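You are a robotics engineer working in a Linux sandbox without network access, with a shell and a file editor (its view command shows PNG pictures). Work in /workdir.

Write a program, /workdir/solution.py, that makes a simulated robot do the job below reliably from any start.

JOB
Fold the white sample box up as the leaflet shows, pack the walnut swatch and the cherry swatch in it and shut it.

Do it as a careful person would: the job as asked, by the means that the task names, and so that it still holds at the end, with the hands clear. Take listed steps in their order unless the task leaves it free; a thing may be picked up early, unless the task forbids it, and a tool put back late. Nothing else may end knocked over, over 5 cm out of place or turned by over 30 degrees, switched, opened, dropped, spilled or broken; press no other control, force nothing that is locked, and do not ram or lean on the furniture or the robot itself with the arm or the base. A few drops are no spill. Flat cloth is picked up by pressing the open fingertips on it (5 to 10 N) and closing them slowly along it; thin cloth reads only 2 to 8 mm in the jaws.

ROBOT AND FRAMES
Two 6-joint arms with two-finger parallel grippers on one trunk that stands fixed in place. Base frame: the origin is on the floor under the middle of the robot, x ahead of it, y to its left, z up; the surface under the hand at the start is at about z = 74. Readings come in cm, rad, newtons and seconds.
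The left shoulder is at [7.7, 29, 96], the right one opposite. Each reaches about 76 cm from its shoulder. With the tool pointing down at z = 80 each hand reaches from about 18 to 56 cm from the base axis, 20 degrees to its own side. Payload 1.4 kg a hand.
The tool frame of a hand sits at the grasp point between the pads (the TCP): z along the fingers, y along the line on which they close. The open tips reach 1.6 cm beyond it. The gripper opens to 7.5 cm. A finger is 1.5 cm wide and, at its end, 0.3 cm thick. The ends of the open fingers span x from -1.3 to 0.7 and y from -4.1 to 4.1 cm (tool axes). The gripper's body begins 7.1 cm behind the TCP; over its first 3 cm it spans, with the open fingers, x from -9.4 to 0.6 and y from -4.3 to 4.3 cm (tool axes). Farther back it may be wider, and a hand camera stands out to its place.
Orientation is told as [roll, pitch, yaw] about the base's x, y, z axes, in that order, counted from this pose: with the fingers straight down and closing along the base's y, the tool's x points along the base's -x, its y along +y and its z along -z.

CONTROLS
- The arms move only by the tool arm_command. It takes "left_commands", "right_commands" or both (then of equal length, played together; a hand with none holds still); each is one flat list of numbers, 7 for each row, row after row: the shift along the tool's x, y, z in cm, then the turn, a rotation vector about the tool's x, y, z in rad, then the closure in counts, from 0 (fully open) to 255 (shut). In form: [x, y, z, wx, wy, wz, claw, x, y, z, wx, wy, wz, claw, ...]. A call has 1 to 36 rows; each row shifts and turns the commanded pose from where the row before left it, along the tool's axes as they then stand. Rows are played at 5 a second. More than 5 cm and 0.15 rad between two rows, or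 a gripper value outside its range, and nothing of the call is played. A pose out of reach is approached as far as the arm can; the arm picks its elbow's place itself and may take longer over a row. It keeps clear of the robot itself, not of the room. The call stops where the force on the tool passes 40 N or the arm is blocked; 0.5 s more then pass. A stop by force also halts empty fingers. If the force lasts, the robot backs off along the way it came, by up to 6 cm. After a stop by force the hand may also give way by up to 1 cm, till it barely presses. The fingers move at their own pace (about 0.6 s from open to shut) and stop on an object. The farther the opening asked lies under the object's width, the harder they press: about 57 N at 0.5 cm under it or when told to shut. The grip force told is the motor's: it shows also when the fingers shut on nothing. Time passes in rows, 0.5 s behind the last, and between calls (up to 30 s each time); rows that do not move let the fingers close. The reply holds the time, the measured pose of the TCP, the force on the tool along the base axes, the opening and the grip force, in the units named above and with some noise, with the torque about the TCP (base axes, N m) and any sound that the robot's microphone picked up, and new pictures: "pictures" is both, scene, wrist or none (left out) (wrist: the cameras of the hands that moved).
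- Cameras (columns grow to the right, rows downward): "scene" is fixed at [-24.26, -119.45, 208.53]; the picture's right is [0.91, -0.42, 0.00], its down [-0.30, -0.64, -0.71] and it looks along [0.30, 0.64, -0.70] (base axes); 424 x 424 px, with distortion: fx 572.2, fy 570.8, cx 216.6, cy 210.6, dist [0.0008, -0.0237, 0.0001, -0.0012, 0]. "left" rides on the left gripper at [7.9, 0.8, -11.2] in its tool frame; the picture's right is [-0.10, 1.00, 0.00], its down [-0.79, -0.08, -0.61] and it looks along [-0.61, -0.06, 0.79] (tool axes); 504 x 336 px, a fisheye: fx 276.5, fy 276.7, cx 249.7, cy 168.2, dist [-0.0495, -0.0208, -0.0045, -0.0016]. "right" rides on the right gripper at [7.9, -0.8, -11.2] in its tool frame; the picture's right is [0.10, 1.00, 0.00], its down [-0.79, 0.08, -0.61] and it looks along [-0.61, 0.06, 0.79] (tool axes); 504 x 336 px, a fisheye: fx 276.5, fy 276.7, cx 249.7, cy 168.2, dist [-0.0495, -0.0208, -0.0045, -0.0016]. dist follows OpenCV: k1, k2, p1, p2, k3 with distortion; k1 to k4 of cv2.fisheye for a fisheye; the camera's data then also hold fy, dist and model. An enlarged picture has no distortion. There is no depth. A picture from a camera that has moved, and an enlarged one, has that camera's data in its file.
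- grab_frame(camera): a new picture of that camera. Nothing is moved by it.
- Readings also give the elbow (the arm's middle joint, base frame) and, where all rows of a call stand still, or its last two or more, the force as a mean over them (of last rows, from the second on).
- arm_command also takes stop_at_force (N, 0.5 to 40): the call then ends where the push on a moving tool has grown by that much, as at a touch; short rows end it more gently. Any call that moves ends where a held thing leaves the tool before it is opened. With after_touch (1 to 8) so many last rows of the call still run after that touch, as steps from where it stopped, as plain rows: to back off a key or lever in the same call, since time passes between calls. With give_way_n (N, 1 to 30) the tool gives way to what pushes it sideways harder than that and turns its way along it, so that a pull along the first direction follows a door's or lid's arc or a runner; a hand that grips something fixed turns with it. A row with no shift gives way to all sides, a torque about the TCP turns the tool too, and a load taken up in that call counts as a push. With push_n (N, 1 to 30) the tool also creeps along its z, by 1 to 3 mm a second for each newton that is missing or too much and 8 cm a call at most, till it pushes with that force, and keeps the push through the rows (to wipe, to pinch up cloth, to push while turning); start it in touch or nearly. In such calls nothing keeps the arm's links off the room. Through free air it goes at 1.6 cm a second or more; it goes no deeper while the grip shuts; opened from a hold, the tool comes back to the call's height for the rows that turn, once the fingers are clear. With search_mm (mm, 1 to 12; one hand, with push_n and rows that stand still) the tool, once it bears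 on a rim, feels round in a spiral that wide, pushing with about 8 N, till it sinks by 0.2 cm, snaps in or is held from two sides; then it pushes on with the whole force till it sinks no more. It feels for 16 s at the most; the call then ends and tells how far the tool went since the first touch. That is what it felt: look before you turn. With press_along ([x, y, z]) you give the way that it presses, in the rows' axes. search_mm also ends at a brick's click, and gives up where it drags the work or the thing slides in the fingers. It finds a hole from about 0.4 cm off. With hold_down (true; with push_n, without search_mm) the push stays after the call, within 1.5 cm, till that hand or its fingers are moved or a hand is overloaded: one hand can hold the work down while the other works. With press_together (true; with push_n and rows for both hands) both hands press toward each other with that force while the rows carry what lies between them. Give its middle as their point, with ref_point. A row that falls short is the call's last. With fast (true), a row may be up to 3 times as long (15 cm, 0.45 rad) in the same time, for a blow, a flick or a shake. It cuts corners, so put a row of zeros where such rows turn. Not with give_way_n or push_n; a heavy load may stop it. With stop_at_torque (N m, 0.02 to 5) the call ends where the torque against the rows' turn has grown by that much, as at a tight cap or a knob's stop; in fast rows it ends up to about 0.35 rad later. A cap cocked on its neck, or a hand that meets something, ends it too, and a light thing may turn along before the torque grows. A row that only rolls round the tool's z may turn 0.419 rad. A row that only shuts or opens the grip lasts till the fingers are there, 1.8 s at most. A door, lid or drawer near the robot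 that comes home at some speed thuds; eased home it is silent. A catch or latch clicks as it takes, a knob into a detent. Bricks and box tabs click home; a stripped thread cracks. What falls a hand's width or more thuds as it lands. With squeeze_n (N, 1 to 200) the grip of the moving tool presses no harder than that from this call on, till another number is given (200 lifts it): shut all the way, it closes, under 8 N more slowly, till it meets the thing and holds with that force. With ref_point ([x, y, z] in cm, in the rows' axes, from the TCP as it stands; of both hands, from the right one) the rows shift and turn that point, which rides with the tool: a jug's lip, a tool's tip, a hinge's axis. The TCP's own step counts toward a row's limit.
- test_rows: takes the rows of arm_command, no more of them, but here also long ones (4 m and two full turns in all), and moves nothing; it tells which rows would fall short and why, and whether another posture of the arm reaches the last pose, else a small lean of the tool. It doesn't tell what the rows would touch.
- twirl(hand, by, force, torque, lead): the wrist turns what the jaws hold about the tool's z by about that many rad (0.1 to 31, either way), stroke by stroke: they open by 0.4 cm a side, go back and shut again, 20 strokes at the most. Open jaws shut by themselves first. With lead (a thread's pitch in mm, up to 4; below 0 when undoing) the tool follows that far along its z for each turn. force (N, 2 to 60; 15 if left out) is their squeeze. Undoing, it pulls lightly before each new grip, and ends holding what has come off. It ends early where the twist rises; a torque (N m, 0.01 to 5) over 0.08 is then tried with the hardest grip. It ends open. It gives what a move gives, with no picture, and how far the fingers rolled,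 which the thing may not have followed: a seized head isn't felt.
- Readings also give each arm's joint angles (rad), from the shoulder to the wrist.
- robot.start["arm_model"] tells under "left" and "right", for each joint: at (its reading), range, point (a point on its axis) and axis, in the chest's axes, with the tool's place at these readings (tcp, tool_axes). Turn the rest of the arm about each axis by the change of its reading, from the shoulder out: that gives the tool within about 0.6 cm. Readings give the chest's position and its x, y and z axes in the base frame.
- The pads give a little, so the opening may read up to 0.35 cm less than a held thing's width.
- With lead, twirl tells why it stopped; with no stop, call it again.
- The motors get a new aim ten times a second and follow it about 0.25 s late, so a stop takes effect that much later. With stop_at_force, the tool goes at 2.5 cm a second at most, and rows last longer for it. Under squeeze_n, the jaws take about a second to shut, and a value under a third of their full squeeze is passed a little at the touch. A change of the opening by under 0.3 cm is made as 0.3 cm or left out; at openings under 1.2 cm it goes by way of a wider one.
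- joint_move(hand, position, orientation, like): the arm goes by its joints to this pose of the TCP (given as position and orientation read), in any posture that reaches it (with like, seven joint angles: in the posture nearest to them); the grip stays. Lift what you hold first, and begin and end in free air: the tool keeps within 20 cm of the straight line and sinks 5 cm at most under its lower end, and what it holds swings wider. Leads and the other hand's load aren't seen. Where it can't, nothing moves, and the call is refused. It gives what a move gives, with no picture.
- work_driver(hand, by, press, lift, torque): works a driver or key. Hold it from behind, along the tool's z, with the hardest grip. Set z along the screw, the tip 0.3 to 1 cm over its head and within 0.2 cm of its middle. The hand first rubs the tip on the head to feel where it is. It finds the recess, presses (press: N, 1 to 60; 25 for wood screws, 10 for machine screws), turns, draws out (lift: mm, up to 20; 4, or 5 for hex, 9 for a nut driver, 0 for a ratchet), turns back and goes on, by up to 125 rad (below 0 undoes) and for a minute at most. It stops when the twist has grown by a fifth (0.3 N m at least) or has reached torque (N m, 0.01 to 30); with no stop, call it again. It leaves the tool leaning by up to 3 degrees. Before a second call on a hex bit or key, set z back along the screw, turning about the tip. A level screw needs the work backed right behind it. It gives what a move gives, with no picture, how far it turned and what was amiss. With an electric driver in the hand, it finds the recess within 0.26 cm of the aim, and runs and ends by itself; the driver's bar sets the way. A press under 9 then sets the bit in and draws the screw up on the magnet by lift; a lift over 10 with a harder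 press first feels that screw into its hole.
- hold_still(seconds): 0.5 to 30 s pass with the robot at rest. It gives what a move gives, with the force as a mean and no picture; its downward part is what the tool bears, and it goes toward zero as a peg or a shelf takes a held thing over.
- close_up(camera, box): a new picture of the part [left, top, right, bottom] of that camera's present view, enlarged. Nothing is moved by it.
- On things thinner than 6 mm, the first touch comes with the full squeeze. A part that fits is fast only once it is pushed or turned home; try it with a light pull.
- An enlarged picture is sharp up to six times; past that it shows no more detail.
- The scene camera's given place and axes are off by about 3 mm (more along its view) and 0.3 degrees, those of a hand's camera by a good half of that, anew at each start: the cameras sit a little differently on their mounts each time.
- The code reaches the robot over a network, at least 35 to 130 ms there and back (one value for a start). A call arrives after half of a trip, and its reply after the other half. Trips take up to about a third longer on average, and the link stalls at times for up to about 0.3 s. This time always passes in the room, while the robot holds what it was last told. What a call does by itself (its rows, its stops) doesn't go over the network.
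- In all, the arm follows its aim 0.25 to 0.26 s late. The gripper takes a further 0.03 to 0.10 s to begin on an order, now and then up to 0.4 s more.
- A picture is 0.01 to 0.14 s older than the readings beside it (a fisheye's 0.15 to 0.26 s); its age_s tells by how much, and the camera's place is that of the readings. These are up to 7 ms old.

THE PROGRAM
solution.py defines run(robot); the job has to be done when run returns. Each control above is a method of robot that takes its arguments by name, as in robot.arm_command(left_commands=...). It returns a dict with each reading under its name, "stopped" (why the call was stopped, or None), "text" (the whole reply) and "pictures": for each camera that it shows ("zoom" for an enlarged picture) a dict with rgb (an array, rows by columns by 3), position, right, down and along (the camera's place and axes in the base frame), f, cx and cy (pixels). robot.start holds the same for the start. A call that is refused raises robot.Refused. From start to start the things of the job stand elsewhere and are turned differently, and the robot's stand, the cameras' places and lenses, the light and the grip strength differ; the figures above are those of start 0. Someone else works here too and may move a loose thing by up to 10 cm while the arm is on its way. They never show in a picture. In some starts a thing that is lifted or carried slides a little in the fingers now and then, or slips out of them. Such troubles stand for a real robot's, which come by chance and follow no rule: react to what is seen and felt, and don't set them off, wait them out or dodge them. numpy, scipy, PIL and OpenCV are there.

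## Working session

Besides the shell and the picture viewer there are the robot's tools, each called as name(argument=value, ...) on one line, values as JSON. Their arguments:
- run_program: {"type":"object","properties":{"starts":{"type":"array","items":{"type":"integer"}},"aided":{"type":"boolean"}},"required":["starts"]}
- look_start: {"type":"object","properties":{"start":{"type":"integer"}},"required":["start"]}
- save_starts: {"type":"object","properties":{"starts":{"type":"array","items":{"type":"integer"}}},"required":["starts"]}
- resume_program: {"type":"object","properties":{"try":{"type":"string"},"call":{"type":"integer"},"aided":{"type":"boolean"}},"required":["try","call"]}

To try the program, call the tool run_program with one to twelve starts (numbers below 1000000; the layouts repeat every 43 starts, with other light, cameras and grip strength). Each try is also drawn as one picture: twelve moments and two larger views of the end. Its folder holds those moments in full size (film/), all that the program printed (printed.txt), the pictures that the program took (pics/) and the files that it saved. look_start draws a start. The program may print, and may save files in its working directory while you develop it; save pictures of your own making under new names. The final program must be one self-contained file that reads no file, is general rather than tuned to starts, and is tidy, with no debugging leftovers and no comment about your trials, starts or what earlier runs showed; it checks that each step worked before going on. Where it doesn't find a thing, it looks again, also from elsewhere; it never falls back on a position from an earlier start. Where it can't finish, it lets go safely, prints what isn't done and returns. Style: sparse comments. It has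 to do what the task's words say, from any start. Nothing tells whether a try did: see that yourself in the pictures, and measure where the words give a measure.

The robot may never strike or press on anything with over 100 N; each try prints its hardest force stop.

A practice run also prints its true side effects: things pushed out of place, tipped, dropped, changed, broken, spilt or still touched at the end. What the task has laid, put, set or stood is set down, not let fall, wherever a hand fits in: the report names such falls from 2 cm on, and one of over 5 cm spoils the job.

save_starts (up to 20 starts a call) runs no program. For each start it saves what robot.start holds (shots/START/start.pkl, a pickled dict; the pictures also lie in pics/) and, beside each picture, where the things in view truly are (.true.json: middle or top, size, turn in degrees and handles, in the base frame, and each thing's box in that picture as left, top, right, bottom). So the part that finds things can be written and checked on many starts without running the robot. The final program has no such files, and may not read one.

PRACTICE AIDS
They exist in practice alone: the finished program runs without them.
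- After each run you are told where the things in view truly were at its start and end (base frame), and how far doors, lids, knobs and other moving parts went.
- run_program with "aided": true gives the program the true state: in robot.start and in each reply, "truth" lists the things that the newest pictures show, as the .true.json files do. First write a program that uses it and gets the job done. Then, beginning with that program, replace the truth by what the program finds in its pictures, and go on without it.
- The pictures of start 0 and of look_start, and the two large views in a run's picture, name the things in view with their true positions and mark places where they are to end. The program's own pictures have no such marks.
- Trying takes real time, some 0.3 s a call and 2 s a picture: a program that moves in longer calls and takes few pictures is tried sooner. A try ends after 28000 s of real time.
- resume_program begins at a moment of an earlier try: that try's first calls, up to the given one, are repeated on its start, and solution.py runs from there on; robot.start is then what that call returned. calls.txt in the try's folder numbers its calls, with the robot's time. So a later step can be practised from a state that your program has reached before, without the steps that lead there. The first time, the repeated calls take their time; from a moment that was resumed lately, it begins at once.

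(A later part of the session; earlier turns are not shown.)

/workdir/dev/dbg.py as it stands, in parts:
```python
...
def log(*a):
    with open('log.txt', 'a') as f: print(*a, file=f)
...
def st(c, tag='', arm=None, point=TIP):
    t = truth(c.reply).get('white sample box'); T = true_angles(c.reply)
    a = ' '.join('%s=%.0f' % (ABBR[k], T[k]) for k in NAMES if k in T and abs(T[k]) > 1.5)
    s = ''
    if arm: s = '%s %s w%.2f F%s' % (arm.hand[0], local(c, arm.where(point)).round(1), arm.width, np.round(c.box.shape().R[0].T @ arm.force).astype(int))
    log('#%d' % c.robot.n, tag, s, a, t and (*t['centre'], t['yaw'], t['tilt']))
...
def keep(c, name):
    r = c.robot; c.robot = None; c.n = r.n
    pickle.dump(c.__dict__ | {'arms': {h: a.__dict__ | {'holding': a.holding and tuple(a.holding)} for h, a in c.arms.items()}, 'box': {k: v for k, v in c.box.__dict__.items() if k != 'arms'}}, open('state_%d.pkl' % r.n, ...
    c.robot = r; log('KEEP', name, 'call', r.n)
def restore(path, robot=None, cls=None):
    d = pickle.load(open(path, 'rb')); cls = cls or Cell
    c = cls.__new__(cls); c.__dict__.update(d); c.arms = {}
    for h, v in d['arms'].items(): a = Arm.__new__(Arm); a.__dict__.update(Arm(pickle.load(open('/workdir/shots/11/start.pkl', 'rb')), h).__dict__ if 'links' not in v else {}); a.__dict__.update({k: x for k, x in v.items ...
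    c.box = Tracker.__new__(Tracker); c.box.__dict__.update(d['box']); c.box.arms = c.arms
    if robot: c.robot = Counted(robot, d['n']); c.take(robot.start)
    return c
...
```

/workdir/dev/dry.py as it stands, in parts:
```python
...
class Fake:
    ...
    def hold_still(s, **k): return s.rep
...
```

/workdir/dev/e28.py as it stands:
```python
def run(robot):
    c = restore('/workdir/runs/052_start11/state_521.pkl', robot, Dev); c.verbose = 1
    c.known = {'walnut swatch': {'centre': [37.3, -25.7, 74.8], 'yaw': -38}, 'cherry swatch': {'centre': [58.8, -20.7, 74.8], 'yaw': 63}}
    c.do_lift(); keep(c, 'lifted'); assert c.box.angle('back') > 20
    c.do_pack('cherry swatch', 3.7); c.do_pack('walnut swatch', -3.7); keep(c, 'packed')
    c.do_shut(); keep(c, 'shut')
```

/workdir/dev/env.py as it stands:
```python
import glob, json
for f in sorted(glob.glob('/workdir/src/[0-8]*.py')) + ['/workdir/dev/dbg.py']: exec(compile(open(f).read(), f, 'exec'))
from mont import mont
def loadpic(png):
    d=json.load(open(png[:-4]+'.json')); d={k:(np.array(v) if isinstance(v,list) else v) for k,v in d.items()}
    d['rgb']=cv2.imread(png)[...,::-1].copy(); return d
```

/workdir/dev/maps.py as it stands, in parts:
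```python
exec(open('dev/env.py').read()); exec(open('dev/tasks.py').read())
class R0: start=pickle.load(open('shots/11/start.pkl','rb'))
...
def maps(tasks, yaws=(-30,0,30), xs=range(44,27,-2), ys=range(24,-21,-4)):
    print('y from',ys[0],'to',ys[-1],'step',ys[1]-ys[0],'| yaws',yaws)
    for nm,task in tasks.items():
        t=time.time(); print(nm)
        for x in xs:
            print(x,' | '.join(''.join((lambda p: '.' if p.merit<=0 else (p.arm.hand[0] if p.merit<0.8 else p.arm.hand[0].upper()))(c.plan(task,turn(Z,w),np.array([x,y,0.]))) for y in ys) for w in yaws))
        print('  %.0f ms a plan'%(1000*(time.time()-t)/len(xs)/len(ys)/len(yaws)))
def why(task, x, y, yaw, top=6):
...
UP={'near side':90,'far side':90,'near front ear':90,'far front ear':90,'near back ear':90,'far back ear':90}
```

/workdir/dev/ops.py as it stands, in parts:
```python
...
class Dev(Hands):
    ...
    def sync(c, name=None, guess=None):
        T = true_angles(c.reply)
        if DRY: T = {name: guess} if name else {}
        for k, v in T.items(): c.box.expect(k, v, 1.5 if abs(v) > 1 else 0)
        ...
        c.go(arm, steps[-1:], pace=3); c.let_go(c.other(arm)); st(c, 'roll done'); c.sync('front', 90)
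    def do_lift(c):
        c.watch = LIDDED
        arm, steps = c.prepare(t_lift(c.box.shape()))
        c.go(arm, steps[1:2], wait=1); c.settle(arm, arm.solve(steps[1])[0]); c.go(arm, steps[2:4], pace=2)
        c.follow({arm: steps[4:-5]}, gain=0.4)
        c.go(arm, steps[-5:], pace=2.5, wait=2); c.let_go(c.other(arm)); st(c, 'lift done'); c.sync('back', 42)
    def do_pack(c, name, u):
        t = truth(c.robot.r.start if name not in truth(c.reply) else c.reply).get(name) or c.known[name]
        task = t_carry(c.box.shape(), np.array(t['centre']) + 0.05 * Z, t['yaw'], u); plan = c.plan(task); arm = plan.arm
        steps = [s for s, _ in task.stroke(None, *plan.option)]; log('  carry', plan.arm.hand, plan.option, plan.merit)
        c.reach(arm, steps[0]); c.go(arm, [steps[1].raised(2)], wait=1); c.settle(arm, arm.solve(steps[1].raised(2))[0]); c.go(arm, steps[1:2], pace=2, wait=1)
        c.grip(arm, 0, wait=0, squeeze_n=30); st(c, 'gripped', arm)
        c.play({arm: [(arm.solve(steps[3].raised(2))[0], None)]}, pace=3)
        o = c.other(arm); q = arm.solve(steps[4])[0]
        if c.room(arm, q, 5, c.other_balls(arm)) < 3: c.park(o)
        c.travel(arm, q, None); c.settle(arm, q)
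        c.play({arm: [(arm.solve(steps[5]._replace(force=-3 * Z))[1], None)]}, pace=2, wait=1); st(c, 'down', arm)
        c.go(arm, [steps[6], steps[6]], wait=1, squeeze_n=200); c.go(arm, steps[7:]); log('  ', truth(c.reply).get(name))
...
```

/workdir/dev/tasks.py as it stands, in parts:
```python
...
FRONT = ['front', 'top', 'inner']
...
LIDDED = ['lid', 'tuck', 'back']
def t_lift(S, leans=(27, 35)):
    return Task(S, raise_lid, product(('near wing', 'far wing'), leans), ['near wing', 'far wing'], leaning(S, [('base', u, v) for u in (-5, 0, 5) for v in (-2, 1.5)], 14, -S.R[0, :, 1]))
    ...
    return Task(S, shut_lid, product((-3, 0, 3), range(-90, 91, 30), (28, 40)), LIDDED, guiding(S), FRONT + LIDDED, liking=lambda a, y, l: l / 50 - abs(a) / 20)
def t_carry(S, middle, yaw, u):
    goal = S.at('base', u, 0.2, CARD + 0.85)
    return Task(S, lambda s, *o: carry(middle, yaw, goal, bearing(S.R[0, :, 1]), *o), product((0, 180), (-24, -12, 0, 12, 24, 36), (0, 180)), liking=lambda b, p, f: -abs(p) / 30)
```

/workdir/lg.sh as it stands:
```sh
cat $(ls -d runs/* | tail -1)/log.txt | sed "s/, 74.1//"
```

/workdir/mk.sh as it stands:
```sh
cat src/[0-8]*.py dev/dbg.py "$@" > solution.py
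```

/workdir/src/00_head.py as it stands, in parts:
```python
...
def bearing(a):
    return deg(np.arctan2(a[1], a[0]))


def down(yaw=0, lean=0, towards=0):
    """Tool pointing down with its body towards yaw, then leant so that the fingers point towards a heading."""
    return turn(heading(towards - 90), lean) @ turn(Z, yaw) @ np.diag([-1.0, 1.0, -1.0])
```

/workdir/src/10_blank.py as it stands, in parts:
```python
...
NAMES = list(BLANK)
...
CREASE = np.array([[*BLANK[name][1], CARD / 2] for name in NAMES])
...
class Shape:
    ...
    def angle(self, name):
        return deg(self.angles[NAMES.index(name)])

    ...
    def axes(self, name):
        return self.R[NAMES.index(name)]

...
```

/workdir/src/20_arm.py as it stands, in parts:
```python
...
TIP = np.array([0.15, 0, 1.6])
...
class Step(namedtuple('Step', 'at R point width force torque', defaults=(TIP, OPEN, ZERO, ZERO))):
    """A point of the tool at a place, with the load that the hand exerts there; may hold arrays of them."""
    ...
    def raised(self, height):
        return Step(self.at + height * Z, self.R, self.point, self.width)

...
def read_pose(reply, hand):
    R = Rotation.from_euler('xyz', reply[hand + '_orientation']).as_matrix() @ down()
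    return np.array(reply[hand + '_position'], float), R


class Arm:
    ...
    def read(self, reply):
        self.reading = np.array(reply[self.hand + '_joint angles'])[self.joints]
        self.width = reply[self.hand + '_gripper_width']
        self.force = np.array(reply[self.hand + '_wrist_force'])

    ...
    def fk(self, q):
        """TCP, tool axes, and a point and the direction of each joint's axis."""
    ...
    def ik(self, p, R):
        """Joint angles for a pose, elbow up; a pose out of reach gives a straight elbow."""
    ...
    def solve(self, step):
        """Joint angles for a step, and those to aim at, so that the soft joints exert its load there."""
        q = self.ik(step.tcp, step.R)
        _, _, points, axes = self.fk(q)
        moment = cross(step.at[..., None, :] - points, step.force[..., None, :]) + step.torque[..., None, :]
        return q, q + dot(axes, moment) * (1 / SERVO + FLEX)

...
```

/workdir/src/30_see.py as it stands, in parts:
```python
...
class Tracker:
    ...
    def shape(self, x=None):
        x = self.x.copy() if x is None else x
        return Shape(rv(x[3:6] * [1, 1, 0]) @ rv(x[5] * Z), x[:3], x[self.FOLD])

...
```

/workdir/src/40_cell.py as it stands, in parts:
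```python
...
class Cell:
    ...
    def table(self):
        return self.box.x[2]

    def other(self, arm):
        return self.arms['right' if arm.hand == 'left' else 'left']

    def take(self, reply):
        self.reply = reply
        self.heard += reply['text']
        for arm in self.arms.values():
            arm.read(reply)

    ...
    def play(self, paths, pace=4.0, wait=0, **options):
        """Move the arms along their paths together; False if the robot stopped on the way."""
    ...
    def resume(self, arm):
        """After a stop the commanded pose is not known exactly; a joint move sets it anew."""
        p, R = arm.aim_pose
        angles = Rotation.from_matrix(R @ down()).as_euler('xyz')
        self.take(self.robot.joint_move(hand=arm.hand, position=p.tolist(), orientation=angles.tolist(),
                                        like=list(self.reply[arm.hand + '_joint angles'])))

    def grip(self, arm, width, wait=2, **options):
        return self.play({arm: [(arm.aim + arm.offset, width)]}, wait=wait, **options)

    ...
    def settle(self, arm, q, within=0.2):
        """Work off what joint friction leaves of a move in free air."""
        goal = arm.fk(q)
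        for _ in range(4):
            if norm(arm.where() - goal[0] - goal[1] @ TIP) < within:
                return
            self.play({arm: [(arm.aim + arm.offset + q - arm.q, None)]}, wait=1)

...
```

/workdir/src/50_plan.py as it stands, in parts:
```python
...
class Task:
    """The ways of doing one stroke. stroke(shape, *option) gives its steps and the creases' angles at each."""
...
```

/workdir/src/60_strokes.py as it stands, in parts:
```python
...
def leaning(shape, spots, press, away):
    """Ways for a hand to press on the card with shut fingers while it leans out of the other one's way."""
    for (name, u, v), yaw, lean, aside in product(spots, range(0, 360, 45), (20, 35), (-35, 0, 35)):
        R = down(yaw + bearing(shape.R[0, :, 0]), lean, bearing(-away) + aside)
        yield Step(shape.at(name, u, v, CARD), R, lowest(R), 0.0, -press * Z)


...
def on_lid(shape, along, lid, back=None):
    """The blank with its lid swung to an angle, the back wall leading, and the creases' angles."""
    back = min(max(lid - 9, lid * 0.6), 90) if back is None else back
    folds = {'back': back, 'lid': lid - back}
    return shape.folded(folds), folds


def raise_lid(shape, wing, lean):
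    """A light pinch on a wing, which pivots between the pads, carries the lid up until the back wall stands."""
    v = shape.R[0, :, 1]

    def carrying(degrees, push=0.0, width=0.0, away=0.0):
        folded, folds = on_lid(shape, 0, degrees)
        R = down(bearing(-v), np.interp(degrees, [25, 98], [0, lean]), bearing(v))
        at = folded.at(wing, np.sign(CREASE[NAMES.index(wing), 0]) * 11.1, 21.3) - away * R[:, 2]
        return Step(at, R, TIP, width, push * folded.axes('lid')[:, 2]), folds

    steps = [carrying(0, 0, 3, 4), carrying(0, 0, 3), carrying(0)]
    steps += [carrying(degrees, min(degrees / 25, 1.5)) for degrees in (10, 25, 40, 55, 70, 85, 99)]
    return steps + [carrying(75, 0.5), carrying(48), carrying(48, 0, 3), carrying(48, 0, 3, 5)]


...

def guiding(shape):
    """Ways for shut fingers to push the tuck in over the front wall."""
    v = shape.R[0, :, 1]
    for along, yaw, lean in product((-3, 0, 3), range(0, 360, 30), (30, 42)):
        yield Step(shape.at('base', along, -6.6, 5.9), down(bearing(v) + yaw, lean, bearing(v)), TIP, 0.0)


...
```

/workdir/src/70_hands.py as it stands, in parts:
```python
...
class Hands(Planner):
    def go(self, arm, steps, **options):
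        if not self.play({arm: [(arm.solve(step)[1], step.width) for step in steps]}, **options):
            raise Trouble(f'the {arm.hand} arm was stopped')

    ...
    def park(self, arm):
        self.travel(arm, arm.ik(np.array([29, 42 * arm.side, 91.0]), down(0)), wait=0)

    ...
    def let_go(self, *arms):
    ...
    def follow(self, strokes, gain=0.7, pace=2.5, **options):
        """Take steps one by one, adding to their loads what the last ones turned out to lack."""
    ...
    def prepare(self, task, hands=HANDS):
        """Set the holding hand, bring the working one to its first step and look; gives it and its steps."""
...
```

```bash
cd /workdir && python3 - <<'E'
import re
s=open('src/60_strokes.py').read()
a=s.index('def raise_lid'); b=s.index('def guiding')
new='''def lift_lid(shape, wing, body, lean):
    """A light pinch on a wing, which pivots between the pads, lifts the lid off the table."""
    v = shape.R[0, :, 1]

    def carrying(degrees, push=0.0, width=0.0, away=0.0):
        folded, folds = on_lid(shape, 0, degrees)
        R = down(bearing(body * v), np.interp(degrees, [20, 58], [0, lean]), bearing(v))
        at = folded.at(wing, np.sign(CREASE[NAMES.index(wing), 0]) * 11.0, 20.5) - away * R[:, 2]
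        return Step(at, R, TIP, width, push * folded.axes('lid')[:, 2]), folds

    steps = [carrying(0, 0, 3.5, 4), carrying(0, 0, 3.5), carrying(0)]
    steps += [carrying(degrees, min(degrees / 25, 1.3)) for degrees in (10, 26, 42, 58)]
    return steps + [carrying(42, 0.5), carrying(26), carrying(26, 0, 3.5), carrying(26, 0, 3.5, 4.5)]


def swing_lid(shape, along, yaw, lean, home):
    """Shut fingers swing the lid up from behind until the back wall stands, or on over and home."""
    v, first = shape.R[0, :, 1], shape.angle('back') + shape.angle('lid')
    R = down(bearing(v) + yaw, lean, bearing(-v))

    def carrying(degrees, push, away=0.0):
        folded, folds = on_lid(shape, along, degrees, shape.angle('back') if degrees == first else None)
        at = folded.at('lid', along, np.interp(degrees, [65, 150], [26.6, 25]), -0.3)
        under = folded.at('lid', along, 28.2, 0) + 1.8 * R[:, 2] + 0.8 * v
        at = at + np.interp(degrees, [60, 85], [1, 0]) * (under - at)
        return Step(at + away * v, R, TIP, 0.0, push * folded.axes('lid')[:, 2]), folds

    before = carrying(first, 0, 1.5)
    steps = [(before[0].raised(5), before[1]), before]
    if not home:
        steps += [carrying(first + f * (104 - first), min(3 * f, 1.2)) for f in np.linspace(0, 1, 7)]
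        after = carrying(45, 0, 1.5)
        return steps + [carrying(85, 0.5), carrying(65, 0), after, (after[0].raised(4), after[1])]
    steps += [carrying(first + f * (156 - first), min(3 * f, 1.2)) for f in np.linspace(0, 1, 9)]
    steps += [carrying(167, 2), carrying(175, 3), carrying(180, 6), carrying(180, 16)]
    return steps + [(steps[-1][0].raised(h), steps[-1][1]) for h in (0, 5)]


'''
open('src/60_strokes.py','w').write(s[:a]+new+s[b:])
s=open('dev/tasks.py').read()
a=s.index('def t_lift'); b=s.index('def t_carry')
s=s[:a]+'''def in_base(S): return leaning(S, [('base', u, v) for u in (-4, 0, 4) for v in (-2, 1.5)], 14, S.R[0, :, 1] * -1)
def t_lift(S):
    return Task(S, lift_lid, product(('near wing', 'far wing'), (1, -1), (0, 8, 16)), ['near wing', 'far wing'], in_base(S))
def t_swing(S):
    return Task(S, swing_lid, product((-3, 0, 3), range(-90, 91, 30), (28, 40), [False]), LIDDED, in_base(S), liking=lambda a, y, l, h: l / 50 - abs(a) / 20)
def t_shut(S):
    return Task(S, swing_lid, product((-3, 0, 3), range(-90, 91, 30), (28, 40), [True]), LIDDED, guiding(S), FRONT + LIDDED, liking=lambda a, y, l, h: l / 50 - abs(a) / 20)
'''+s[b:]
open('dev/tasks.py','w').write(s)
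E
python3 - <<'E'
exec(open('/workdir/dev/maps.py').read())
F=S0.folded(UP|{'front':90,'top':90,'inner':90,'near wing':93,'far wing':93,'tuck':93})
L=F.folded({'back':18,'lid':6})
tl,ts=t_lift(F),t_swing(L)
why(tl,42.2,-8.5,1,8); why(ts,42.2,-8.5,1)
maps({'lift':tl,'swing':ts},yaws=(0,20),xs=range(47,31,-3),ys=range(8,-21,-4))
E
```

```text
1.85 left ('near wing', -1, 16) card 1.9 joint 1.9 (step 6 j3) strain 7.4 (6) platform 8.1
1.80 left ('near wing', -1, 8) card 1.8 joint 3.4 (step 6 j3) strain 7.3 (6) platform 8.1
0.98 left ('near wing', -1, 0) card 1.0 joint 4.9 (step 6 j3) strain 7.3 (6) platform 8.1
-0.58 left ('far wing', 1, 0) card -0.6 joint 0.2 (step 6 j5) strain 7.2 (6) platform 21.3
-0.68 left ('far wing', 1, 8) card -0.6 joint -0.7 (step 6 j2) strain 7.3 (6) platform 18.8
-2.09 left ('near wing', 1, 0) card -0.6 joint -2.1 (step 6 j5) strain 7.2 (6) platform 8.0
-2.71 left ('near wing', 1, 8) card -0.6 joint -2.7 (step 6 j5) strain 7.2 (6) platform 8.0
-3.31 right ('near wing', 1, 0) card -0.6 joint -3.3 (step 3 j2) strain 7.3 (6) platform 7.6
plan 1.5 holds 90
4.14 left (-3, -90, 40, False) card 4.1 joint 5.9 (step 12 j3) strain 7.5 (5) platform 10.0
4.01 left (0, -30, 40, False) card 4.3 joint 4.0 (step 8 j5) strain 7.5 (5) platform 17.6
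3.88 left (-3, -60, 40, False) card 3.9 joint 6.1 (step 12 j3) strain 7.5 (5) platform 12.4
3.85 left (-3, -90, 28, False) card 3.8 joint 5.3 (step 12 j3) strain 7.4 (5) platform 10.6
3.84 left (3, -30, 40, False) card 3.8 joint 4.4 (step 8 j5) strain 7.5 (5) platform 20.6
3.67 left (0, -30, 28, False) card 3.7 joint 4.0 (step 8 j5) strain 7.4 (5) platform 17.6
plan 1.2984841570003027 holds 26
y from 8 to -20 step -4 | yaws (0, 20)
lift
47 LLLLLLL. | LLLLLLL.
44 LLLLLLLL | LLLLLLL.
41 LLLLLLLL | LLLLLLLL
38 LLLLLLLL | LLLLLLl.
35 LLLLLLLL | LLLLLLL.
32 LLLLLL.. | LLLLLLLL
  9 ms a plan
swing
47 LLLLLLLL | LLLLLLLL
44 LLLLLLLL | LLLLLLLL
41 LLLLLLLL | LLLLLLLL
38 LLLLLLLL | LLLLLLLL
35 LLLLLLLL | LLLLLLLL
32 LLLLLLLL | LLLLLLLL
  40 ms a plan
```

```bash
cd /workdir && python3 - <<'E'
s=open('dev/ops.py').read()
a=s.index('    def do_lift'); b=s.index('    def do_pack')
s=s[:a]+'''    def do_lift(c):
        c.watch = LIDDED + ['near wing', 'far wing']
        arm, steps = c.prepare(t_lift(c.box.shape()))
        c.go(arm, steps[1:2], wait=1); c.settle(arm, arm.solve(steps[1])[0], 0.3); c.grip(arm, 0, wait=0, squeeze_n=9); st(c, 'pinched', arm)
        c.follow({arm: steps[3:-4]}, gain=0.4)
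        c.go(arm, steps[-4:-2], pace=2.5); c.go(arm, steps[-2:], pace=2.5, wait=2, squeeze_n=200); st(c, 'lift done'); c.sync('back', 20)
    def do_swing(c):
        c.watch = LIDDED + ['near wing', 'far wing']
        arm, steps = c.prepare(t_swing(c.box.shape()))
        c.go(arm, steps[1:2], wait=1); c.follow({arm: steps[2:-4]}, gain=0.4)
        c.go(arm, steps[-4:], pace=2.5, wait=1); c.let_go(c.other(arm)); st(c, 'swing done'); c.sync('back', 42)
'''+s[b:]
open('dev/ops.py','w').write(s)
s=open('dev/e28.py').read()
s=s.replace("c.do_lift(); keep(c, 'lifted'); assert c.box.angle('back') > 20","c.do_lift(); assert c.box.angle('back') > 10; c.do_swing(); keep(c, 'lifted'); assert c.box.angle('back') > 30")
open('dev/e28.py','w').write(s)
E
sh mk.sh dev/tasks.py dev/ops.py dev/e28.py && python3 - 052_start11/state_521.pkl < dev/dry.py; grep -v '^    ' /tmp/dry/log.txt | cut -c1-170 | head -40
```

```text
49
lines;
  plan left ('near wing', -1, 8) merit 1.50 (array([ 4., -2.,  0.]), 44, -20) look 0.00 [41.56 -9.  ] 0.0
#528 pinched l [-9.1 20.5  1.9] w0.00 F[ 1  0 -1] inner=88 tuck=93 FS=89 FBE=90 FW=95 NS=90 NFE=90 NBE=88 NW=93 (42.2, -8.5, 74.2, 1.0, 0)
#534 lift done  inner=88 tuck=93 FS=89 FBE=90 FW=95 NS=90 NFE=90 NBE=88 NW=93 (42.2, -8.5, 74.2, 1.0, 0)
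  plan left (0, -90, 40, False) merit 1.30 (array([ 0., -2.,  0.]), 90, -35) look 0.00 [41.56 -9.  ] 0.0
#546 swing done  inner=88 tuck=93 FS=89 FBE=90 FW=95 NS=90 NFE=90 NBE=88 NW=93 (42.2, -8.5, 74.2, 1.0, 0)
KEEP lifted call 546
  carry right (0, 24, 0) 1.4533426981395674
#550 gripped r [ 17.6 -10.9   0.5] w0.00 F[ 1  0 -2] inner=88 tuck=93 FS=89 FBE=90 FW=95 NS=90 NFE=90 NBE=88 NW=93 (42.2, -8.5, 74.2, 1.0, 0)
#553 down r [ 2.9  0.6 -0.1] w0.00 F[ 1  0 -2] inner=88 tuck=93 FS=89 FBE=90 FW=95 NS=90 NFE=90 NBE=88 NW=93 (42.2, -8.5, 74.2, 1.0, 0)
   {'name': 'cherry swatch', 'centre': [58.8, -20.7, 74.8], 'size': [11.0, 4.8, 1.7], 'yaw': 63.0, 'tilt': 0, 'foot_top_z': [74.0, 75.7]}
  carry right (0, 0, 0) 1.142604467163293
#559 gripped r [ -4.3 -16.7   0.3] w0.00 F[ 1  0 -2] inner=88 tuck=93 FS=89 FBE=90 FW=95 NS=90 NFE=90 NBE=88 NW=93 (42.2, -8.5, 74.2, 1.0, 0)
#562 down r [-4.1  0.1 -0.1] w0.00 F[ 1  0 -2] inner=88 tuck=93 FS=89 FBE=90 FW=95 NS=90 NFE=90 NBE=88 NW=93 (42.2, -8.5, 74.2, 1.0, 0)
   None
KEEP packed call 564
  plan left (-3, -90, 28, True) merit 0.84 (array([-0., -7.,  6.]), -90, 42) look 0.00 [41.56 -9.  ] 0.0
#569 stop r [-0.  -8.8  2.2] w0.00 F[ 1  0 -2] inner=88 tuck=93 FS=89 FBE=90 FW=95 NS=90 NFE=90 NBE=88 NW=93 (42.2, -8.5, 74.2, 1.0, 0)
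#580 guide r [-0.  -9.5  5.9] w0.00 F[ 1  0 -2] inner=88 tuck=93 FS=89 FBE=90 FW=95 NS=90 NFE=90 NBE=88 NW=93 (42.2, -8.5, 74.2, 1.0, 0)
#583 pushed r [-0.  -6.6  5.9] w0.00 F[ 1  0 -2] inner=88 tuck=93 FS=89 FBE=90 FW=95 NS=90 NFE=90 NBE=88 NW=93 (42.2, -8.5, 74.2, 1.0, 0)
KEEP pressed call 587
#588 shut done  inner=88 tuck=93 FS=89 FBE=90 FW=95 NS=90 NFE=90 NBE=88 NW=93 (42.2, -8.5, 74.2, 1.0, 0)
KEEP shut call 588
```

resume_program(try="052_start11", call=521, aided=true)

```text
start 11: the program crashed; ended at 827 s after 17 calls; force stops 0; side effects: sample box is still touched; picture: runs/054_start11/film.png
truly, at the start (base frame, cm): white sample box middle [41.9, 12.7, 74.1], turned -3.0 degrees; walnut swatch middle [37.3, -25.7, 74.8], turned -38.0 degrees; white sample box inside top [41.9, 12.9, 74.3], turned -3.0 degrees; cherry swatch middle [58.8, -20.7, 74.8], turned 63.0 degrees; white sample box left side middle [29.9, 13.2, 74.1], turned to 0.0 degrees (shut 90.0, open 0.0); white sample box left front ear middle [29.5, 2.5, 74.1], turned to -0.0 degrees (shut 90.0, open 0.0); white sample box left back ear middle [30.4, 23.7, 74.1], turned to 0.0 degrees (shut 90.0, open 0.0); white sample box front wall middle [41.5, 2.2, 74.1], turned to -0.0 degrees (shut 90.0, open 0.0); white sample box back wall middle [42.4, 23.2, 74.1], turned to -0.0 degrees (shut 90.0, open 0.0); white sample box wall top middle [41.3, -0.5, 74.1], turned to -0.0 degrees (shut 90.0, open 0.0); white sample box inner wall middle [41.2, -3.2, 74.1], turned to 0.0 degrees (shut 90.0, open 0.0); white sample box left lid wing middle [31.9, 34.0, 74.1], turned to 0.0 degrees (shut 90.0, open 0.0); white sample box right side middle [53.9, 12.1,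 74.1], turned to 0.0 degrees (shut 90.0, open 0.0); white sample box lid middle [42.8, 33.2, 74.1], turned to 0.0 degrees (shut 90.0, open 0.0); white sample box right front ear middle [53.4, 1.4, 74.1], turned to -0.0 degrees (shut 90.0, open 0.0); white sample box right back ear middle [54.4, 22.6, 74.1], turned to 0.0 degrees (shut 90.0, open 0.0)
truly, at the end (base frame, cm): white sample box middle [42.2, -8.5, 74.1], turned 0.0 degrees; walnut swatch middle [37.3, -25.7, 74.8], turned -38.0 degrees; white sample box inside top [42.2, -8.3, 74.3], turned 0.0 degrees; cherry swatch middle [58.8, -20.7, 74.8], turned 63.0 degrees; white sample box lid flap middle [42.1, 18.4, 81.0], turned to 93.0 degrees (shut 90.0, open 0.0); white sample box right side middle [51.9, -8.4, 76.5], turned to 89.2 degrees (shut 90.0, open 0.0); white sample box inner wall middle [42.3, -16.0, 76.5], turned to 88.4 degrees (shut 90.0, open 0.0); white sample box front wall middle [42.3, -16.7, 76.5], turned to 89.4 degrees (shut 90.0, open 0.0); white sample box wall top middle [42.3, -16.4, 78.8], turned to 90.7 degrees (shut 90.0, open 0.0); white sample box right back ear middle [49.2, -0.6, 76.5], turned to 90.1 degrees (shut 90.0, open 0.0); white sample box lid middle [42.1, 11.6, 77.3], turned to -0.7 degrees (shut 90.0, open 0.0); white sample box left front ear middle [35.5, -16.4, 76.5], turned to 89.6 degrees (shut 90.0, open 0.0); white sample box back wall middle [42.2, 1.9, 74.8], turned to 15.2 degrees (shut 90.0, open 0.0); white sample box left side middle [32.6, -8.6, 76.5], turned to 89.5 degrees (shut 90.0, open 0.0); white sample box right lid wing middle [51.1, 11.5, 79.1], turned to 95.0 degrees (shut 90.0, open 0.0); white sample box left lid wing middle [32.9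, 11.4, 79.1], turned to 90.2 degrees (shut 90.0, open 0.0)
truly, parts that move: white sample box left side turns from 90 (shut) to 0 (open) degrees: 0 at the start, 0 to 89.6 on the way, 89.5 at the end; white sample box left front ear turns from 90 (shut) to 0 (open) degrees: -0 at the start, -0 to 89.6 on the way, 89.6 at the end; white sample box left back ear turns from 90 (shut) to 0 (open) degrees: 0 at the start, 0 to 88.1 on the way, 88.1 at the end; white sample box front wall turns from 90 (shut) to 0 (open) degrees: -0 at the start, -0 to 89.4 on the way, 89.4 at the end; white sample box back wall turns from 90 (shut) to 0 (open) degrees: -0 at the start, -0.1 to 52.5 on the way, 15.2 at the end; white sample box wall top turns from 90 (shut) to 0 (open) degrees: -0 at the start, -0 to 90.7 on the way, 90.7 at the end; white sample box inner wall turns from 90 (shut) to 0 (open) degrees: 0 at the start, 0 to 88.4 on the way, 88.4 at the end; white sample box left lid wing turns from 90 (shut) to 0 (open) degrees: 0 at the start, 0 to 93 on the way, 90.2 at the end
Traceback (most recent call last):
  File "solution.py", line 1346, in run
    c.do_lift(); assert c.box.angle('back') > 10; c.do_swing(); keep(c, 'lifted'); assert c.box.angle('back') > 30
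                                                  ~~~~~~~~~~^^
  File "solution.py", line 1315, in do_swing
    arm, steps = c.prepare(t_swing(c.box.shape()))
                 ~~~~~~~~~^^^^^^^^^^^^^^^^^^^^^^^^
  File "solution.py", line 1075, in prepare
    self.trace_plan(plan, self.look(arm))
    ~~~~~~~~~~~~~~~^^^^^^^^^^^^^^^^^^^^^^
  File "solution.py", line 1248, in trace_plan
    assert DRY or share > 0.4
           ^^^^^^^^^^^^^^^^^^
AssertionError
```

```bash
cd /workdir && sh lg.sh | sed 's/ FS=[0-9]* FFE=[0-9]* FBE=[0-9]*//; s/ NS=[0-9]* NFE=[0-9]* NBE=[0-9]*//; s/front=9[01] top=9[01] inner=8[0-9] //' | cut -c1-190
```

```text
  plan left ('near wing', -1, 8) merit 1.50 (array([ 4., -2.,  0.]), 44, -20) look 0.61 [41.62 -9.25] -0.1
#530 pinched l [-9.3 20.5  1.9] w0.27 F[-1 -1  1] front=89 top=91 inner=88 tuck=93 FS=89 FBE=90 FW=95 NS=90 NBE=88 NW=91 (42.2, -8.5, 1.0, 0)
    l at [-9.5 20.4  2.9] lag [ 0.4 -0.3  0.9] F [-1. -1.  6.] ff [ 0. -0.  0.] w0.3 lid=-2 tuck=93 back=6 NW=90 FW=95 (42.2, -8.5, 1.0)
    l at [-9.4 19.1  5.7] lag [ 0.3 -0.4  0.8] F [-1. -1.  8.] ff [ 0. -0.  1.] w0.3 lid=3 tuck=93 back=18 NW=91 FW=95 (42.2, -8.5, 1.0)
    l at [-9.2 16.2  9.3] lag [ 0.1  0.4 -0.1] F [-0. -1.  5.] ff [ 0. -1.  1.] w0.3 lid=4 tuck=93 back=38 NW=90 FW=95 (42.3, -8.5, 0.0)
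    l at [-9.3 13.8 10.8] lag [0.2 0.  0.3] F [-0. -1.  5.] ff [ 0. -1.  1.] w0.3 lid=2 tuck=93 back=52 NW=90 FW=95 (42.2, -8.5, 0.0)
#536 lift done  front=89 top=91 inner=88 back=15 tuck=93 FS=89 FBE=90 FW=95 NS=90 NBE=88 NW=90 (42.2, -8.5, 0.0, 0)
  plan left (0, -90, 40, False) merit 1.27 (array([-4., -2.,  0.]), -2, -11) look 0.36 [41.67 -9.01] -0.3
```

```bash
cd /workdir && sed -i 's/share > 0.4/share > 0.25/' dev/ops.py && sed -i "s/c.do_lift(); assert/c.do_lift(); keep(c, 'l'); assert/" dev/e28.py && sh mk.sh dev/tasks.py dev/ops.py dev/e28.py && ls runs/054_start11/pics | tail -3
```

```text
593_zoom.png
604_zoom.json
604_zoom.png
```

resume_program(try="052_start11", call=521, aided=true)

```text
start 11: the program crashed; ended at 915 s after 79 calls; force stops 1, the hardest at 40 N; side effects: sample box lid is still touched; picture: runs/055_start11/film.png
truly, at the start (base frame, cm): white sample box middle [41.9, 12.7, 74.1], turned -3.0 degrees; walnut swatch middle [37.3, -25.7, 74.8], turned -38.0 degrees; white sample box inside top [41.9, 12.9, 74.3], turned -3.0 degrees; cherry swatch middle [58.8, -20.7, 74.8], turned 63.0 degrees; white sample box left side middle [29.9, 13.2, 74.1], turned to 0.0 degrees (shut 90.0, open 0.0); white sample box left front ear middle [29.5, 2.5, 74.1], turned to -0.0 degrees (shut 90.0, open 0.0); white sample box left back ear middle [30.4, 23.7, 74.1], turned to 0.0 degrees (shut 90.0, open 0.0); white sample box front wall middle [41.5, 2.2, 74.1], turned to -0.0 degrees (shut 90.0, open 0.0); white sample box back wall middle [42.4, 23.2, 74.1], turned to -0.0 degrees (shut 90.0, open 0.0); white sample box wall top middle [41.3, -0.5, 74.1], turned to -0.0 degrees (shut 90.0, open 0.0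); white sample box inner wall middle [41.2, -3.2, 74.1], turned to 0.0 degrees (shut 90.0, open 0.0); white sample box left lid wing middle [31.9, 34.0, 74.1], turned to 0.0 degrees (shut 90.0, open 0.0); white sample box right side middle [53.9, 12.1, 74.1], turned to 0.0 degrees (shut 90.0, open 0.0); white sample box lid middle [42.8, 33.2, 74.1], turned to 0.0 degrees (shut 90.0, open 0.0); white sample box right front ear middle [53.4, 1.4, 74.1], turned to -0.0 degrees (shut 90.0, open 0.0); white sample box right back ear middle [54.4, 22.6, 74.1], turned to 0.0 degrees (shut 90.0, open 0.0)
truly, at the end (base frame, cm): white sample box middle [42.0, -8.0, 74.1], turned 2.0 degrees; walnut swatch middle [38.3, -8.3, 75.1], turned 93.0 degrees; white sample box inside top [42.0, -7.8, 74.3], turned 2.0 degrees; cherry swatch middle [45.4, -8.3, 75.1], turned 92.0 degrees; white sample box lid middle [42.0, -7.5, 78.5], turned to 91.9 degrees (shut 90.0, open 0.0); white sample box wall top middle [42.3, -15.9, 78.8], turned to 90.6 degrees (shut 90.0, open 0.0); white sample box lid flap middle [42.3, -15.0, 76.3], turned to 93.7 degrees (shut 90.0, open 0.0); white sample box inner wall middle [42.3, -15.5, 76.5], turned to 88.5 degrees (shut 90.0, open 0.0); white sample box front wall middle [42.3, -16.2, 76.5], turned to 89.4 degrees (shut 90.0, open 0.0); white sample box left front ear middle [35.6, -16.1, 76.5], turned to 89.6 degrees (shut 90.0, open 0.0); white sample box left lid wing middle [32.8, -8.1, 76.7], turned to 90.1 degrees (shut 90.0, open 0.0); white sample box left side middle [32.4, -8.4, 76.5], turned to 89.5 degrees (shut 90.0, open 0.0); white sample box back wall middle [41.7, 0.1, 76.5], turned to 90.5 degrees (shut 90.0, open 0.0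); white sample box left back ear middle [34.7, -0.4, 76.5], turned to 90.0 degrees (shut 90.0, open 0.0); white sample box right lid wing middle [51.1, -7.4, 76.7], turned to 95.0 degrees (shut 90.0, open 0.0); white sample box right side middle [51.7, -7.7, 76.5], turned to 89.5 degrees (shut 90.0, open 0.0)
truly, parts that move: white sample box left side turns from 90 (shut) to 0 (open) degrees: 0 at the start, 0 to 89.6 on the way, 89.5 at the end; white sample box left front ear turns from 90 (shut) to 0 (open) degrees: -0 at the start, -0 to 89.6 on the way, 89.6 at the end; white sample box left back ear turns from 90 (shut) to 0 (open) degrees: 0 at the start, 0 to 90.1 on the way, 90 at the end; white sample box front wall turns from 90 (shut) to 0 (open) degrees: -0 at the start, -0 to 89.4 on the way, 89.4 at the end; white sample box back wall turns from 90 (shut) to 0 (open) degrees: -0 at the start, -0.1 to 90.5 on the way, 90.5 at the end; white sample box wall top turns from 90 (shut) to 0 (open) degrees: -0 at the start, -0 to 90.7 on the way, 90.6 at the end; white sample box inner wall turns from 90 (shut) to 0 (open) degrees: 0 at the start, 0 to 88.5 on the way, 88.5 at the end; white sample box left lid wing turns from 90 (shut) to 0 (open) degrees: 0 at the start, 0 to 93 on the way, 90.1 at the end
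Traceback (most recent call last):
  File "solution.py", line 1348, in run
    c.do_shut(); keep(c, 'shut')
    ~~~~~~~~~^^
  File "solution.py", line 1342, in do_shut
    c.follow({arm: steps[13:15]}); keep(c, 'pressed'); c.go(arm, steps[15:], pace=2, wait=3); st(c, 'shut done')
    ~~~~~~~~^^^^^^^^^^^^^^^^^^^^^
  File "solution.py", line 1049, in follow
    raise Trouble('an arm was stopped')
<run_path>.Trouble: an arm was stopped
```

```bash
cd /workdir && sh lg.sh | sed -E 's/ (FS|FFE|FBE|NS|NFE|NBE)=(8[6-9]|9[0-2])//g; s/front=[89][019] top=9[01] inner=8[0-9] //' | cut -c1-190 | tail -n +8
```

```text
KEEP l call 536
  plan left (0, -90, 40, False) merit 1.27 (array([-4., -2.,  0.]), -2, -11) look 0.34 [41.73 -9.05] -0.2
    l at [ 0.1 27.3  3.7] lag [-0.1 -0.  -0.3] F [ 0. -1. -0.] ff [0. 0. 0.] w0.0 lid=-1 tuck=93 back=15 NW=90 FW=95 (42.2, -8.5, 0.0)
    l at [-0.2 26.1  6.8] lag [ 0.2 -0.4  0.7] F [-0. -0.  1.] ff [ 0. -0.  0.] w0.0 lid=1 tuck=93 back=22 NW=90 FW=95 (42.2, -8.5, 0.0)
    l at [-0.2 23.  11.7] lag [ 0.2 -0.1  0.2] F [-0. -1.  1.] ff [ 0. -1.  1.] w0.0 lid=5 tuck=93 back=36 NW=90 FW=95 (42.2, -8.5, 0.0)
    l at [-0.2 18.7 15.2] lag [0.2 0.3 0.2] F [-0.  0.  1.] ff [-0. -1.  1.] w0.0 lid=9 tuck=93 back=48 NW=90 FW=95 (42.2, -8.5, 0.0)
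    l at [-0.3 14.1 17.4] lag [0.3 0.2 0.1] F [ 0. -0.  1.] ff [ 0. -1.  0.] w0.0 lid=10 tuck=93 back=63 NW=90 FW=95 (42.2, -8.5, 0.0)
    l at [-0.1  9.5 18.9] lag [ 0.1  0.2 -0.8] F [ 0. -1. -1.] ff [ 0. -1.  0.] w0.0 lid=10 tuck=93 back=78 NW=90 FW=95 (42.2, -8.5, 0.0)
    l at [-0.1  5.6 17.9] lag [ 0.1 -0.1 -0.4] F [ 0. -2. -1.] ff [ 0. -1. -0.] w0.0 lid=11 tuck=93 back=90 NW=90 FW=95 (42.2, -8.5, 0.0)
#548 swing done  back=34 tuck=93 FW=95 NW=90 (42.2, -8.5, 0.0, 0)
KEEP lifted call 548
  carry right (0, 24, 0) 1.4533426981395647
#554 gripped r [ 17.6 -10.6   0.8] w4.70 F[0 0 1] back=34 tuck=93 FW=95 NW=90 (42.2, -8.5, 0.0, 0)
#559 down r [3.2 0.9 1.2] w4.70 F[ 0 -1  5] back=34 tuck=93 NW=90 (42.2, -8.5, 0.0, 0)
   {'name': 'cherry swatch', 'centre': [45.6, -9.6, 75.1], 'size': [11.0, 4.8, 1.7], 'yaw': 89.0, 'tilt': 0, 'foot_top_z': [74.3, 76.0]}
  carry right (0, 0, 0) 1.1499984904454243
#566 gripped r [ -4.3 -16.6   0.4] w4.74 F[0 1 2] back=34 tuck=93 FW=95 NW=90 (42.2, -8.5, 0.0, 0)
#570 down r [-3.9  0.5  0.9] w4.74 F[0 1 6] back=34 tuck=93 NW=90 (42.2, -8.5, 0.0, 0)
   {'name': 'walnut swatch', 'centre': [38.5, -8.8, 75.1], 'size': [11.0, 4.8, 1.7], 'yaw': 91.0, 'tilt': 0, 'foot_top_z': [74.3, 76.0]}
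KEEP packed call 572
  plan left (-3, -90, 28, True) merit 0.84 (array([-0., -7.,  6.]), -90, 42) look 0.33 [41.92 -8.82] 0.2
#581 stop r [-0.6 -9.   1.7] w0.00 F[ 1 -1 -1] tuck=93 FW=95 NW=90 (42.2, -8.5, 0.0, 0)
    l at [-3.  24.9 10.2] lag [ 0.  -0.1 -0.6] F [-0. -1. -2.] ff [0. 0. 0.] w0.0 lid=-0 tuck=93 back=34 NW=90 FW=95 (42.2, -8.5, 0.0)
    l at [-3.4 21.9 12.3] lag [ 0.4 -0.1  0.8] F [0. 1. 1.] ff [ 0. -0.  0.] w0.0 lid=1 tuck=93 back=43 NW=90 FW=95 (42.2, -8.8, 1.0)
    l at [-3.3 17.4 15.8] lag [0.3 0.1 0.4] F [0. 1. 1.] ff [ 0. -1.  0.] w0.0 lid=3 tuck=93 back=58 NW=90 FW=95 (42.2, -8.8, 1.0)
    l at [-3.  12.3 18.5] lag [ 0.   0.3 -0.7] F [-0. -0.  0.] ff [ 0. -1.  0.] w0.0 lid=5 tuck=93 back=73 NW=90 FW=95 (42.3, -8.7, 1.0)
    l at [-3.1  7.6 18.6] lag [ 0.1  0.2 -0.6] F [-0. -0. -0.] ff [ 0. -1. -0.] w0.0 lid=7 tuck=93 back=86 NW=90 FW=95 (42.3, -8.7, 1.0)
    l at [-3.2  4.4 17.4] lag [ 0.2 -0.3 -0.3] F [-0. -1. -1.] ff [ 0. -1. -0.] w0.0 lid=15 tuck=93 back=90 NW=90 FW=95 (42.3, -8.7, 1.0)
    l at [-3.3  1.6 15.6] lag [ 0.3 -0.4 -0.2] F [ 0. -1. -1.] ff [-0. -1. -1.] w0.0 lid=30 tuck=93 back=90 NW=90 FW=95 (42.3, -8.7, 1.0)
    l at [-3.3 -1.2 13.3] lag [ 0.3  0.1 -0.3] F [ 0. -0. -1.] ff [ 0. -1. -1.] w0.0 lid=47 tuck=93 back=90 NW=90 FW=95 (42.3, -8.7, 1.0)
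    l at [-3.2 -2.9 10.7] lag [ 0.2  0.2 -0.5] F [ 0. -0. -2.] ff [ 0. -0. -1.] w0.0 lid=62 tuck=93 back=90 NW=90 FW=95 (42.3, -8.7, 1.0)
#593 guide r [-0.3 -9.4  5.9] w0.00 F[-1  1  0] back=90 lid=62 tuck=93 FW=95 NW=90 (42.3, -8.7, 1.0, 0)
    l at [-3.2 -3.7  8.8] lag [ 0.2  0.1 -0.8] F [-0. -0. -3.] ff [ 0. -0. -2.] w0.0 lid=73 tuck=93 back=90 NW=90 FW=95 (42.3, -8.7, 1.0)
    r at [-0.3 -7.8  5.5] lag [0.1 0.2 0.4] F [ 1.  1. -1.] ff [0. 0. 0.] w0.0 lid=73 tuck=95 back=90 NW=90 FW=95 (42.3, -8.7, 1.0)
    r at [-0.2 -6.9  5.7] lag [-0.   0.3  0.2] F [ 1.  3. -2.] ff [0. 0. 0.] w0.0 lid=73 tuck=114 back=90 NW=90 FW=95 (42.3, -8.7, 1.0)
#596 pushed r [-0.2 -6.9  5.7] w0.00 F[ 2 -3 -1] back=90 lid=73 tuck=114 FW=95 NW=90 (42.3, -8.7, 1.0, 0)
    l at [-3.3 -3.4  6.3] lag [ 0.3 -0.5  0. ] F [ 0. -1. -3.] ff [ 0. -0. -3.] w0.0 lid=86 tuck=101 back=90 NW=90 FW=95 (42.2, -7.9, 2.0)
    l at [-3.2 -3.4  6.3] lag [ 0.2 -0.5 -1. ] F [ 0. -3. -8.] ff [-0. -0. -6.] w0.0 lid=86 tuck=100 back=90 NW=90 FW=95 (42.2, -7.9, 2.0)
   !! stopped in row 3 (left hand): the force on the tool passed its limit at 40 N (the readings are from after the stop); the commanded pose is now the measured one
```

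```bash
cd /workdir; tail -4 runs/055_start11/calls.txt | cut -c1-200; cat > dev/e29.py <<'E'
def run(robot):
    c = restore('/workdir/runs/055_start11/state_572.pkl', robot, Dev); c.verbose = 1
    log(robot.start['text'][-600:])
    for a in c.arms.values(): a.aim, a.aim_pose = a.reading, read_pose(robot.start, a.hand); a.claw = 255
    arm = c.arms['left']; c.resume(arm); st(c, 'now', arm)
    p, R = arm.fk(arm.q)[:2]
    c.play({arm: [(arm.ik(p + 6 * Z, R), None)]}, pace=2, wait=3); st(c, 'up', arm)
    for i in range(2): c.take(c.robot.hold_still(seconds=4)); st(c, 'wait', arm)
    c.park(arm); c.park(c.arms['right']); st(c, 'parked')
E
sh mk.sh dev/tasks.py dev/ops.py dev/e29.py
```

```text
597 912.3 s arm_command
598 913.3 s arm_command
599 914.3 s arm_command
600 915.4 s arm_command
```

View /workdir/runs/055_start11/film.png

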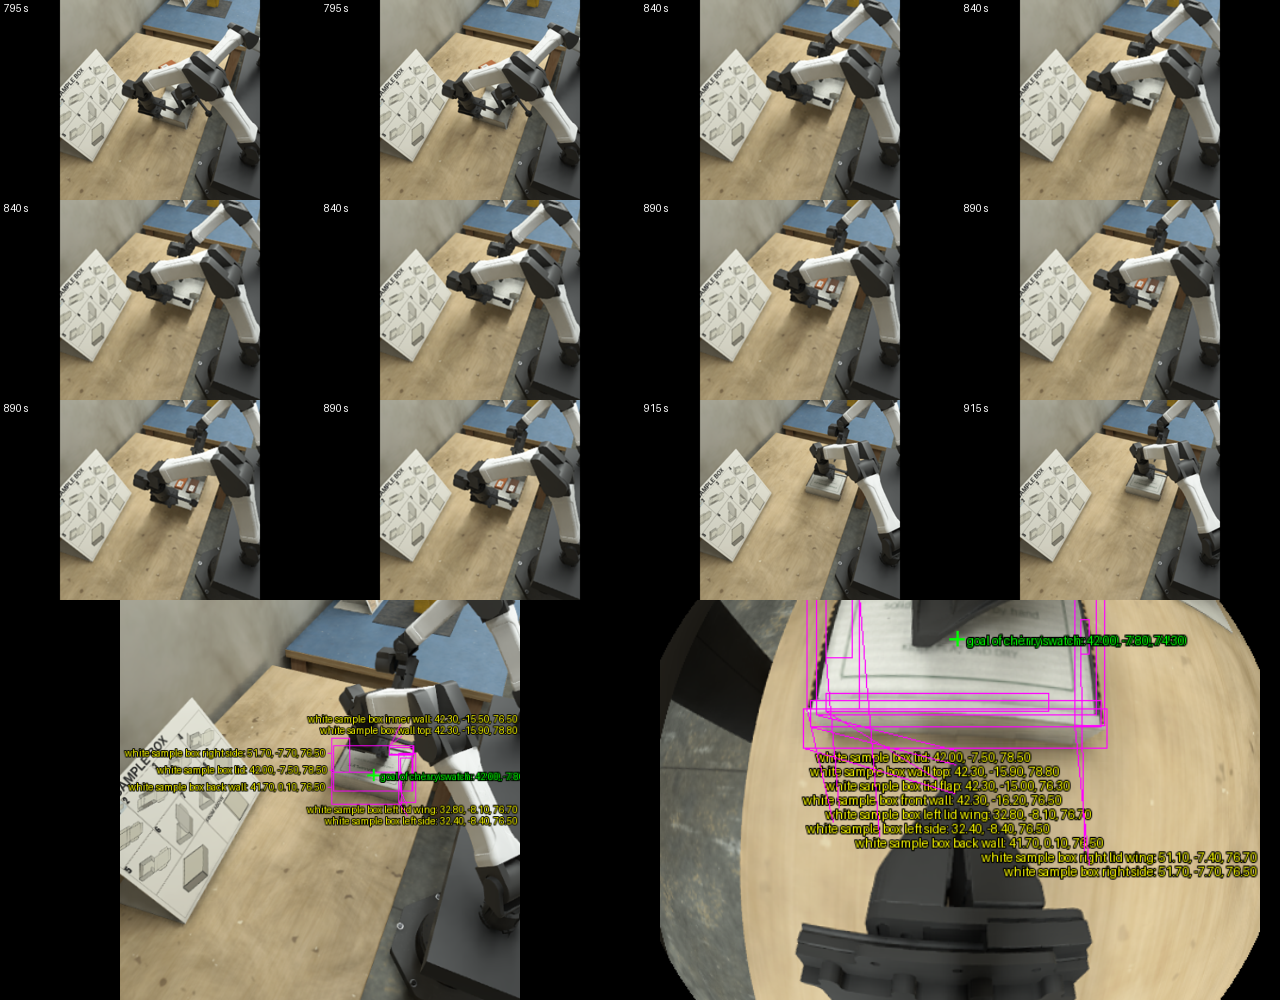

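resume_program(try="055_start11", call=600, aided=true)

```text
start 11: the program ran to its end; ended at 936 s after 6 calls; force stops 1, the hardest at 40 N; side effects: none; picture: runs/056_start11/film.png
truly, at the start (base frame, cm): white sample box middle [41.9, 12.7, 74.1], turned -3.0 degrees; walnut swatch middle [37.3, -25.7, 74.8], turned -38.0 degrees; white sample box inside top [41.9, 12.9, 74.3], turned -3.0 degrees; cherry swatch middle [58.8, -20.7, 74.8], turned 63.0 degrees; white sample box left side middle [29.9, 13.2, 74.1], turned to 0.0 degrees (shut 90.0, open 0.0); white sample box left front ear middle [29.5, 2.5, 74.1], turned to -0.0 degrees (shut 90.0, open 0.0); white sample box left back ear middle [30.4, 23.7, 74.1], turned to 0.0 degrees (shut 90.0, open 0.0); white sample box front wall middle [41.5, 2.2, 74.1], turned to -0.0 degrees (shut 90.0, open 0.0); white sample box back wall middle [42.4, 23.2, 74.1], turned to -0.0 degrees (shut 90.0, open 0.0); white sample box wall top middle [41.3, -0.5, 74.1], turned to -0.0 degrees (shut 90.0, open 0.0); white sample box inner wall middle [41.2, -3.2, 74.1], turned to 0.0 degrees (shut 90.0, open 0.0); white sample box left lid wing middle [31.9, 34.0, 74.1], turned to 0.0 degrees (shut 90.0, open 0.0); white sample box right side middle [53.9, 12.1, 74.1], turned to 0.0 degrees (shut 90.0, open 0.0); white sample box lid middle [42.8, 33.2, 74.1], turned to 0.0 degrees (shut 90.0, open 0.0); white sample box right front ear middle [53.4, 1.4, 74.1], turned to -0.0 degrees (shut 90.0, open 0.0); white sample box right back ear middle [54.4, 22.6, 74.1], turned to 0.0 degrees (shut 90.0, open 0.0)
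truly, at the end (base frame, cm): white sample box middle [42.0, -8.0, 74.1], turned 2.0 degrees; walnut swatch middle [38.3, -8.3, 75.1], turned 93.0 degrees; white sample box inside top [42.0, -7.8, 74.3], turned 2.0 degrees; cherry swatch middle [45.4, -8.3, 75.1], turned 92.0 degrees; white sample box wall top middle [42.3, -15.9, 78.8], turned to 90.6 degrees (shut 90.0, open 0.0); white sample box front wall middle [42.3, -16.2, 76.5], turned to 89.4 degrees (shut 90.0, open 0.0); white sample box inner wall middle [42.3, -15.5, 76.5], turned to 88.5 degrees (shut 90.0, open 0.0); white sample box left side middle [32.4, -8.4, 76.5], turned to 89.5 degrees (shut 90.0, open 0.0); white sample box lid flap middle [41.5, 5.9, 92.3], turned to 90.5 degrees (shut 90.0, open 0.0); white sample box left lid wing middle [32.4, 3.8, 85.2], turned to 90.1 degrees (shut 90.0, open 0.0); white sample box lid middle [41.5, 5.8, 84.4], turned to 37.5 degrees (shut 90.0, open 0.0); white sample box right side middle [51.7, -7.7, 76.5], turned to 89.5 degrees (shut 90.0, open 0.0); white sample box right lid wing middle [50.6, 4.5, 85.2], turned to 94.9 degrees (shut 90.0, open 0.0); white sample box left back ear middle [34.7, -0.4, 76.5], turned to 89.0 degrees (shut 90.0, open 0.0); white sample box back wall middle [41.7, 2.0, 75.6], turned to 37.5 degrees (shut 90.0, open 0.0)
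truly, parts that move: white sample box left side turns from 90 (shut) to 0 (open) degrees: 0 at the start, 0 to 89.6 on the way, 89.5 at the end; white sample box left front ear turns from 90 (shut) to 0 (open) degrees: -0 at the start, -0 to -0 on the way, -0 at the end; white sample box left back ear turns from 90 (shut) to 0 (open) degrees: 0 at the start, 0 to 90.1 on the way, 89 at the end; white sample box front wall turns from 90 (shut) to 0 (open) degrees: -0 at the start, -0 to 89.4 on the way, 89.4 at the end; white sample box back wall turns from 90 (shut) to 0 (open) degrees: -0 at the start, -0.1 to 90.5 on the way, 37.5 at the end; white sample box wall top turns from 90 (shut) to 0 (open) degrees: -0 at the start, -0 to 90.7 on the way, 90.6 at the end; white sample box inner wall turns from 90 (shut) to 0 (open) degrees: 0 at the start, 0 to 88.5 on the way, 88.5 at the end; white sample box left lid wing turns from 90 (shut) to 0 (open) degrees: 0 at the start, 0 to 93 on the way, 90.1 at the end
```

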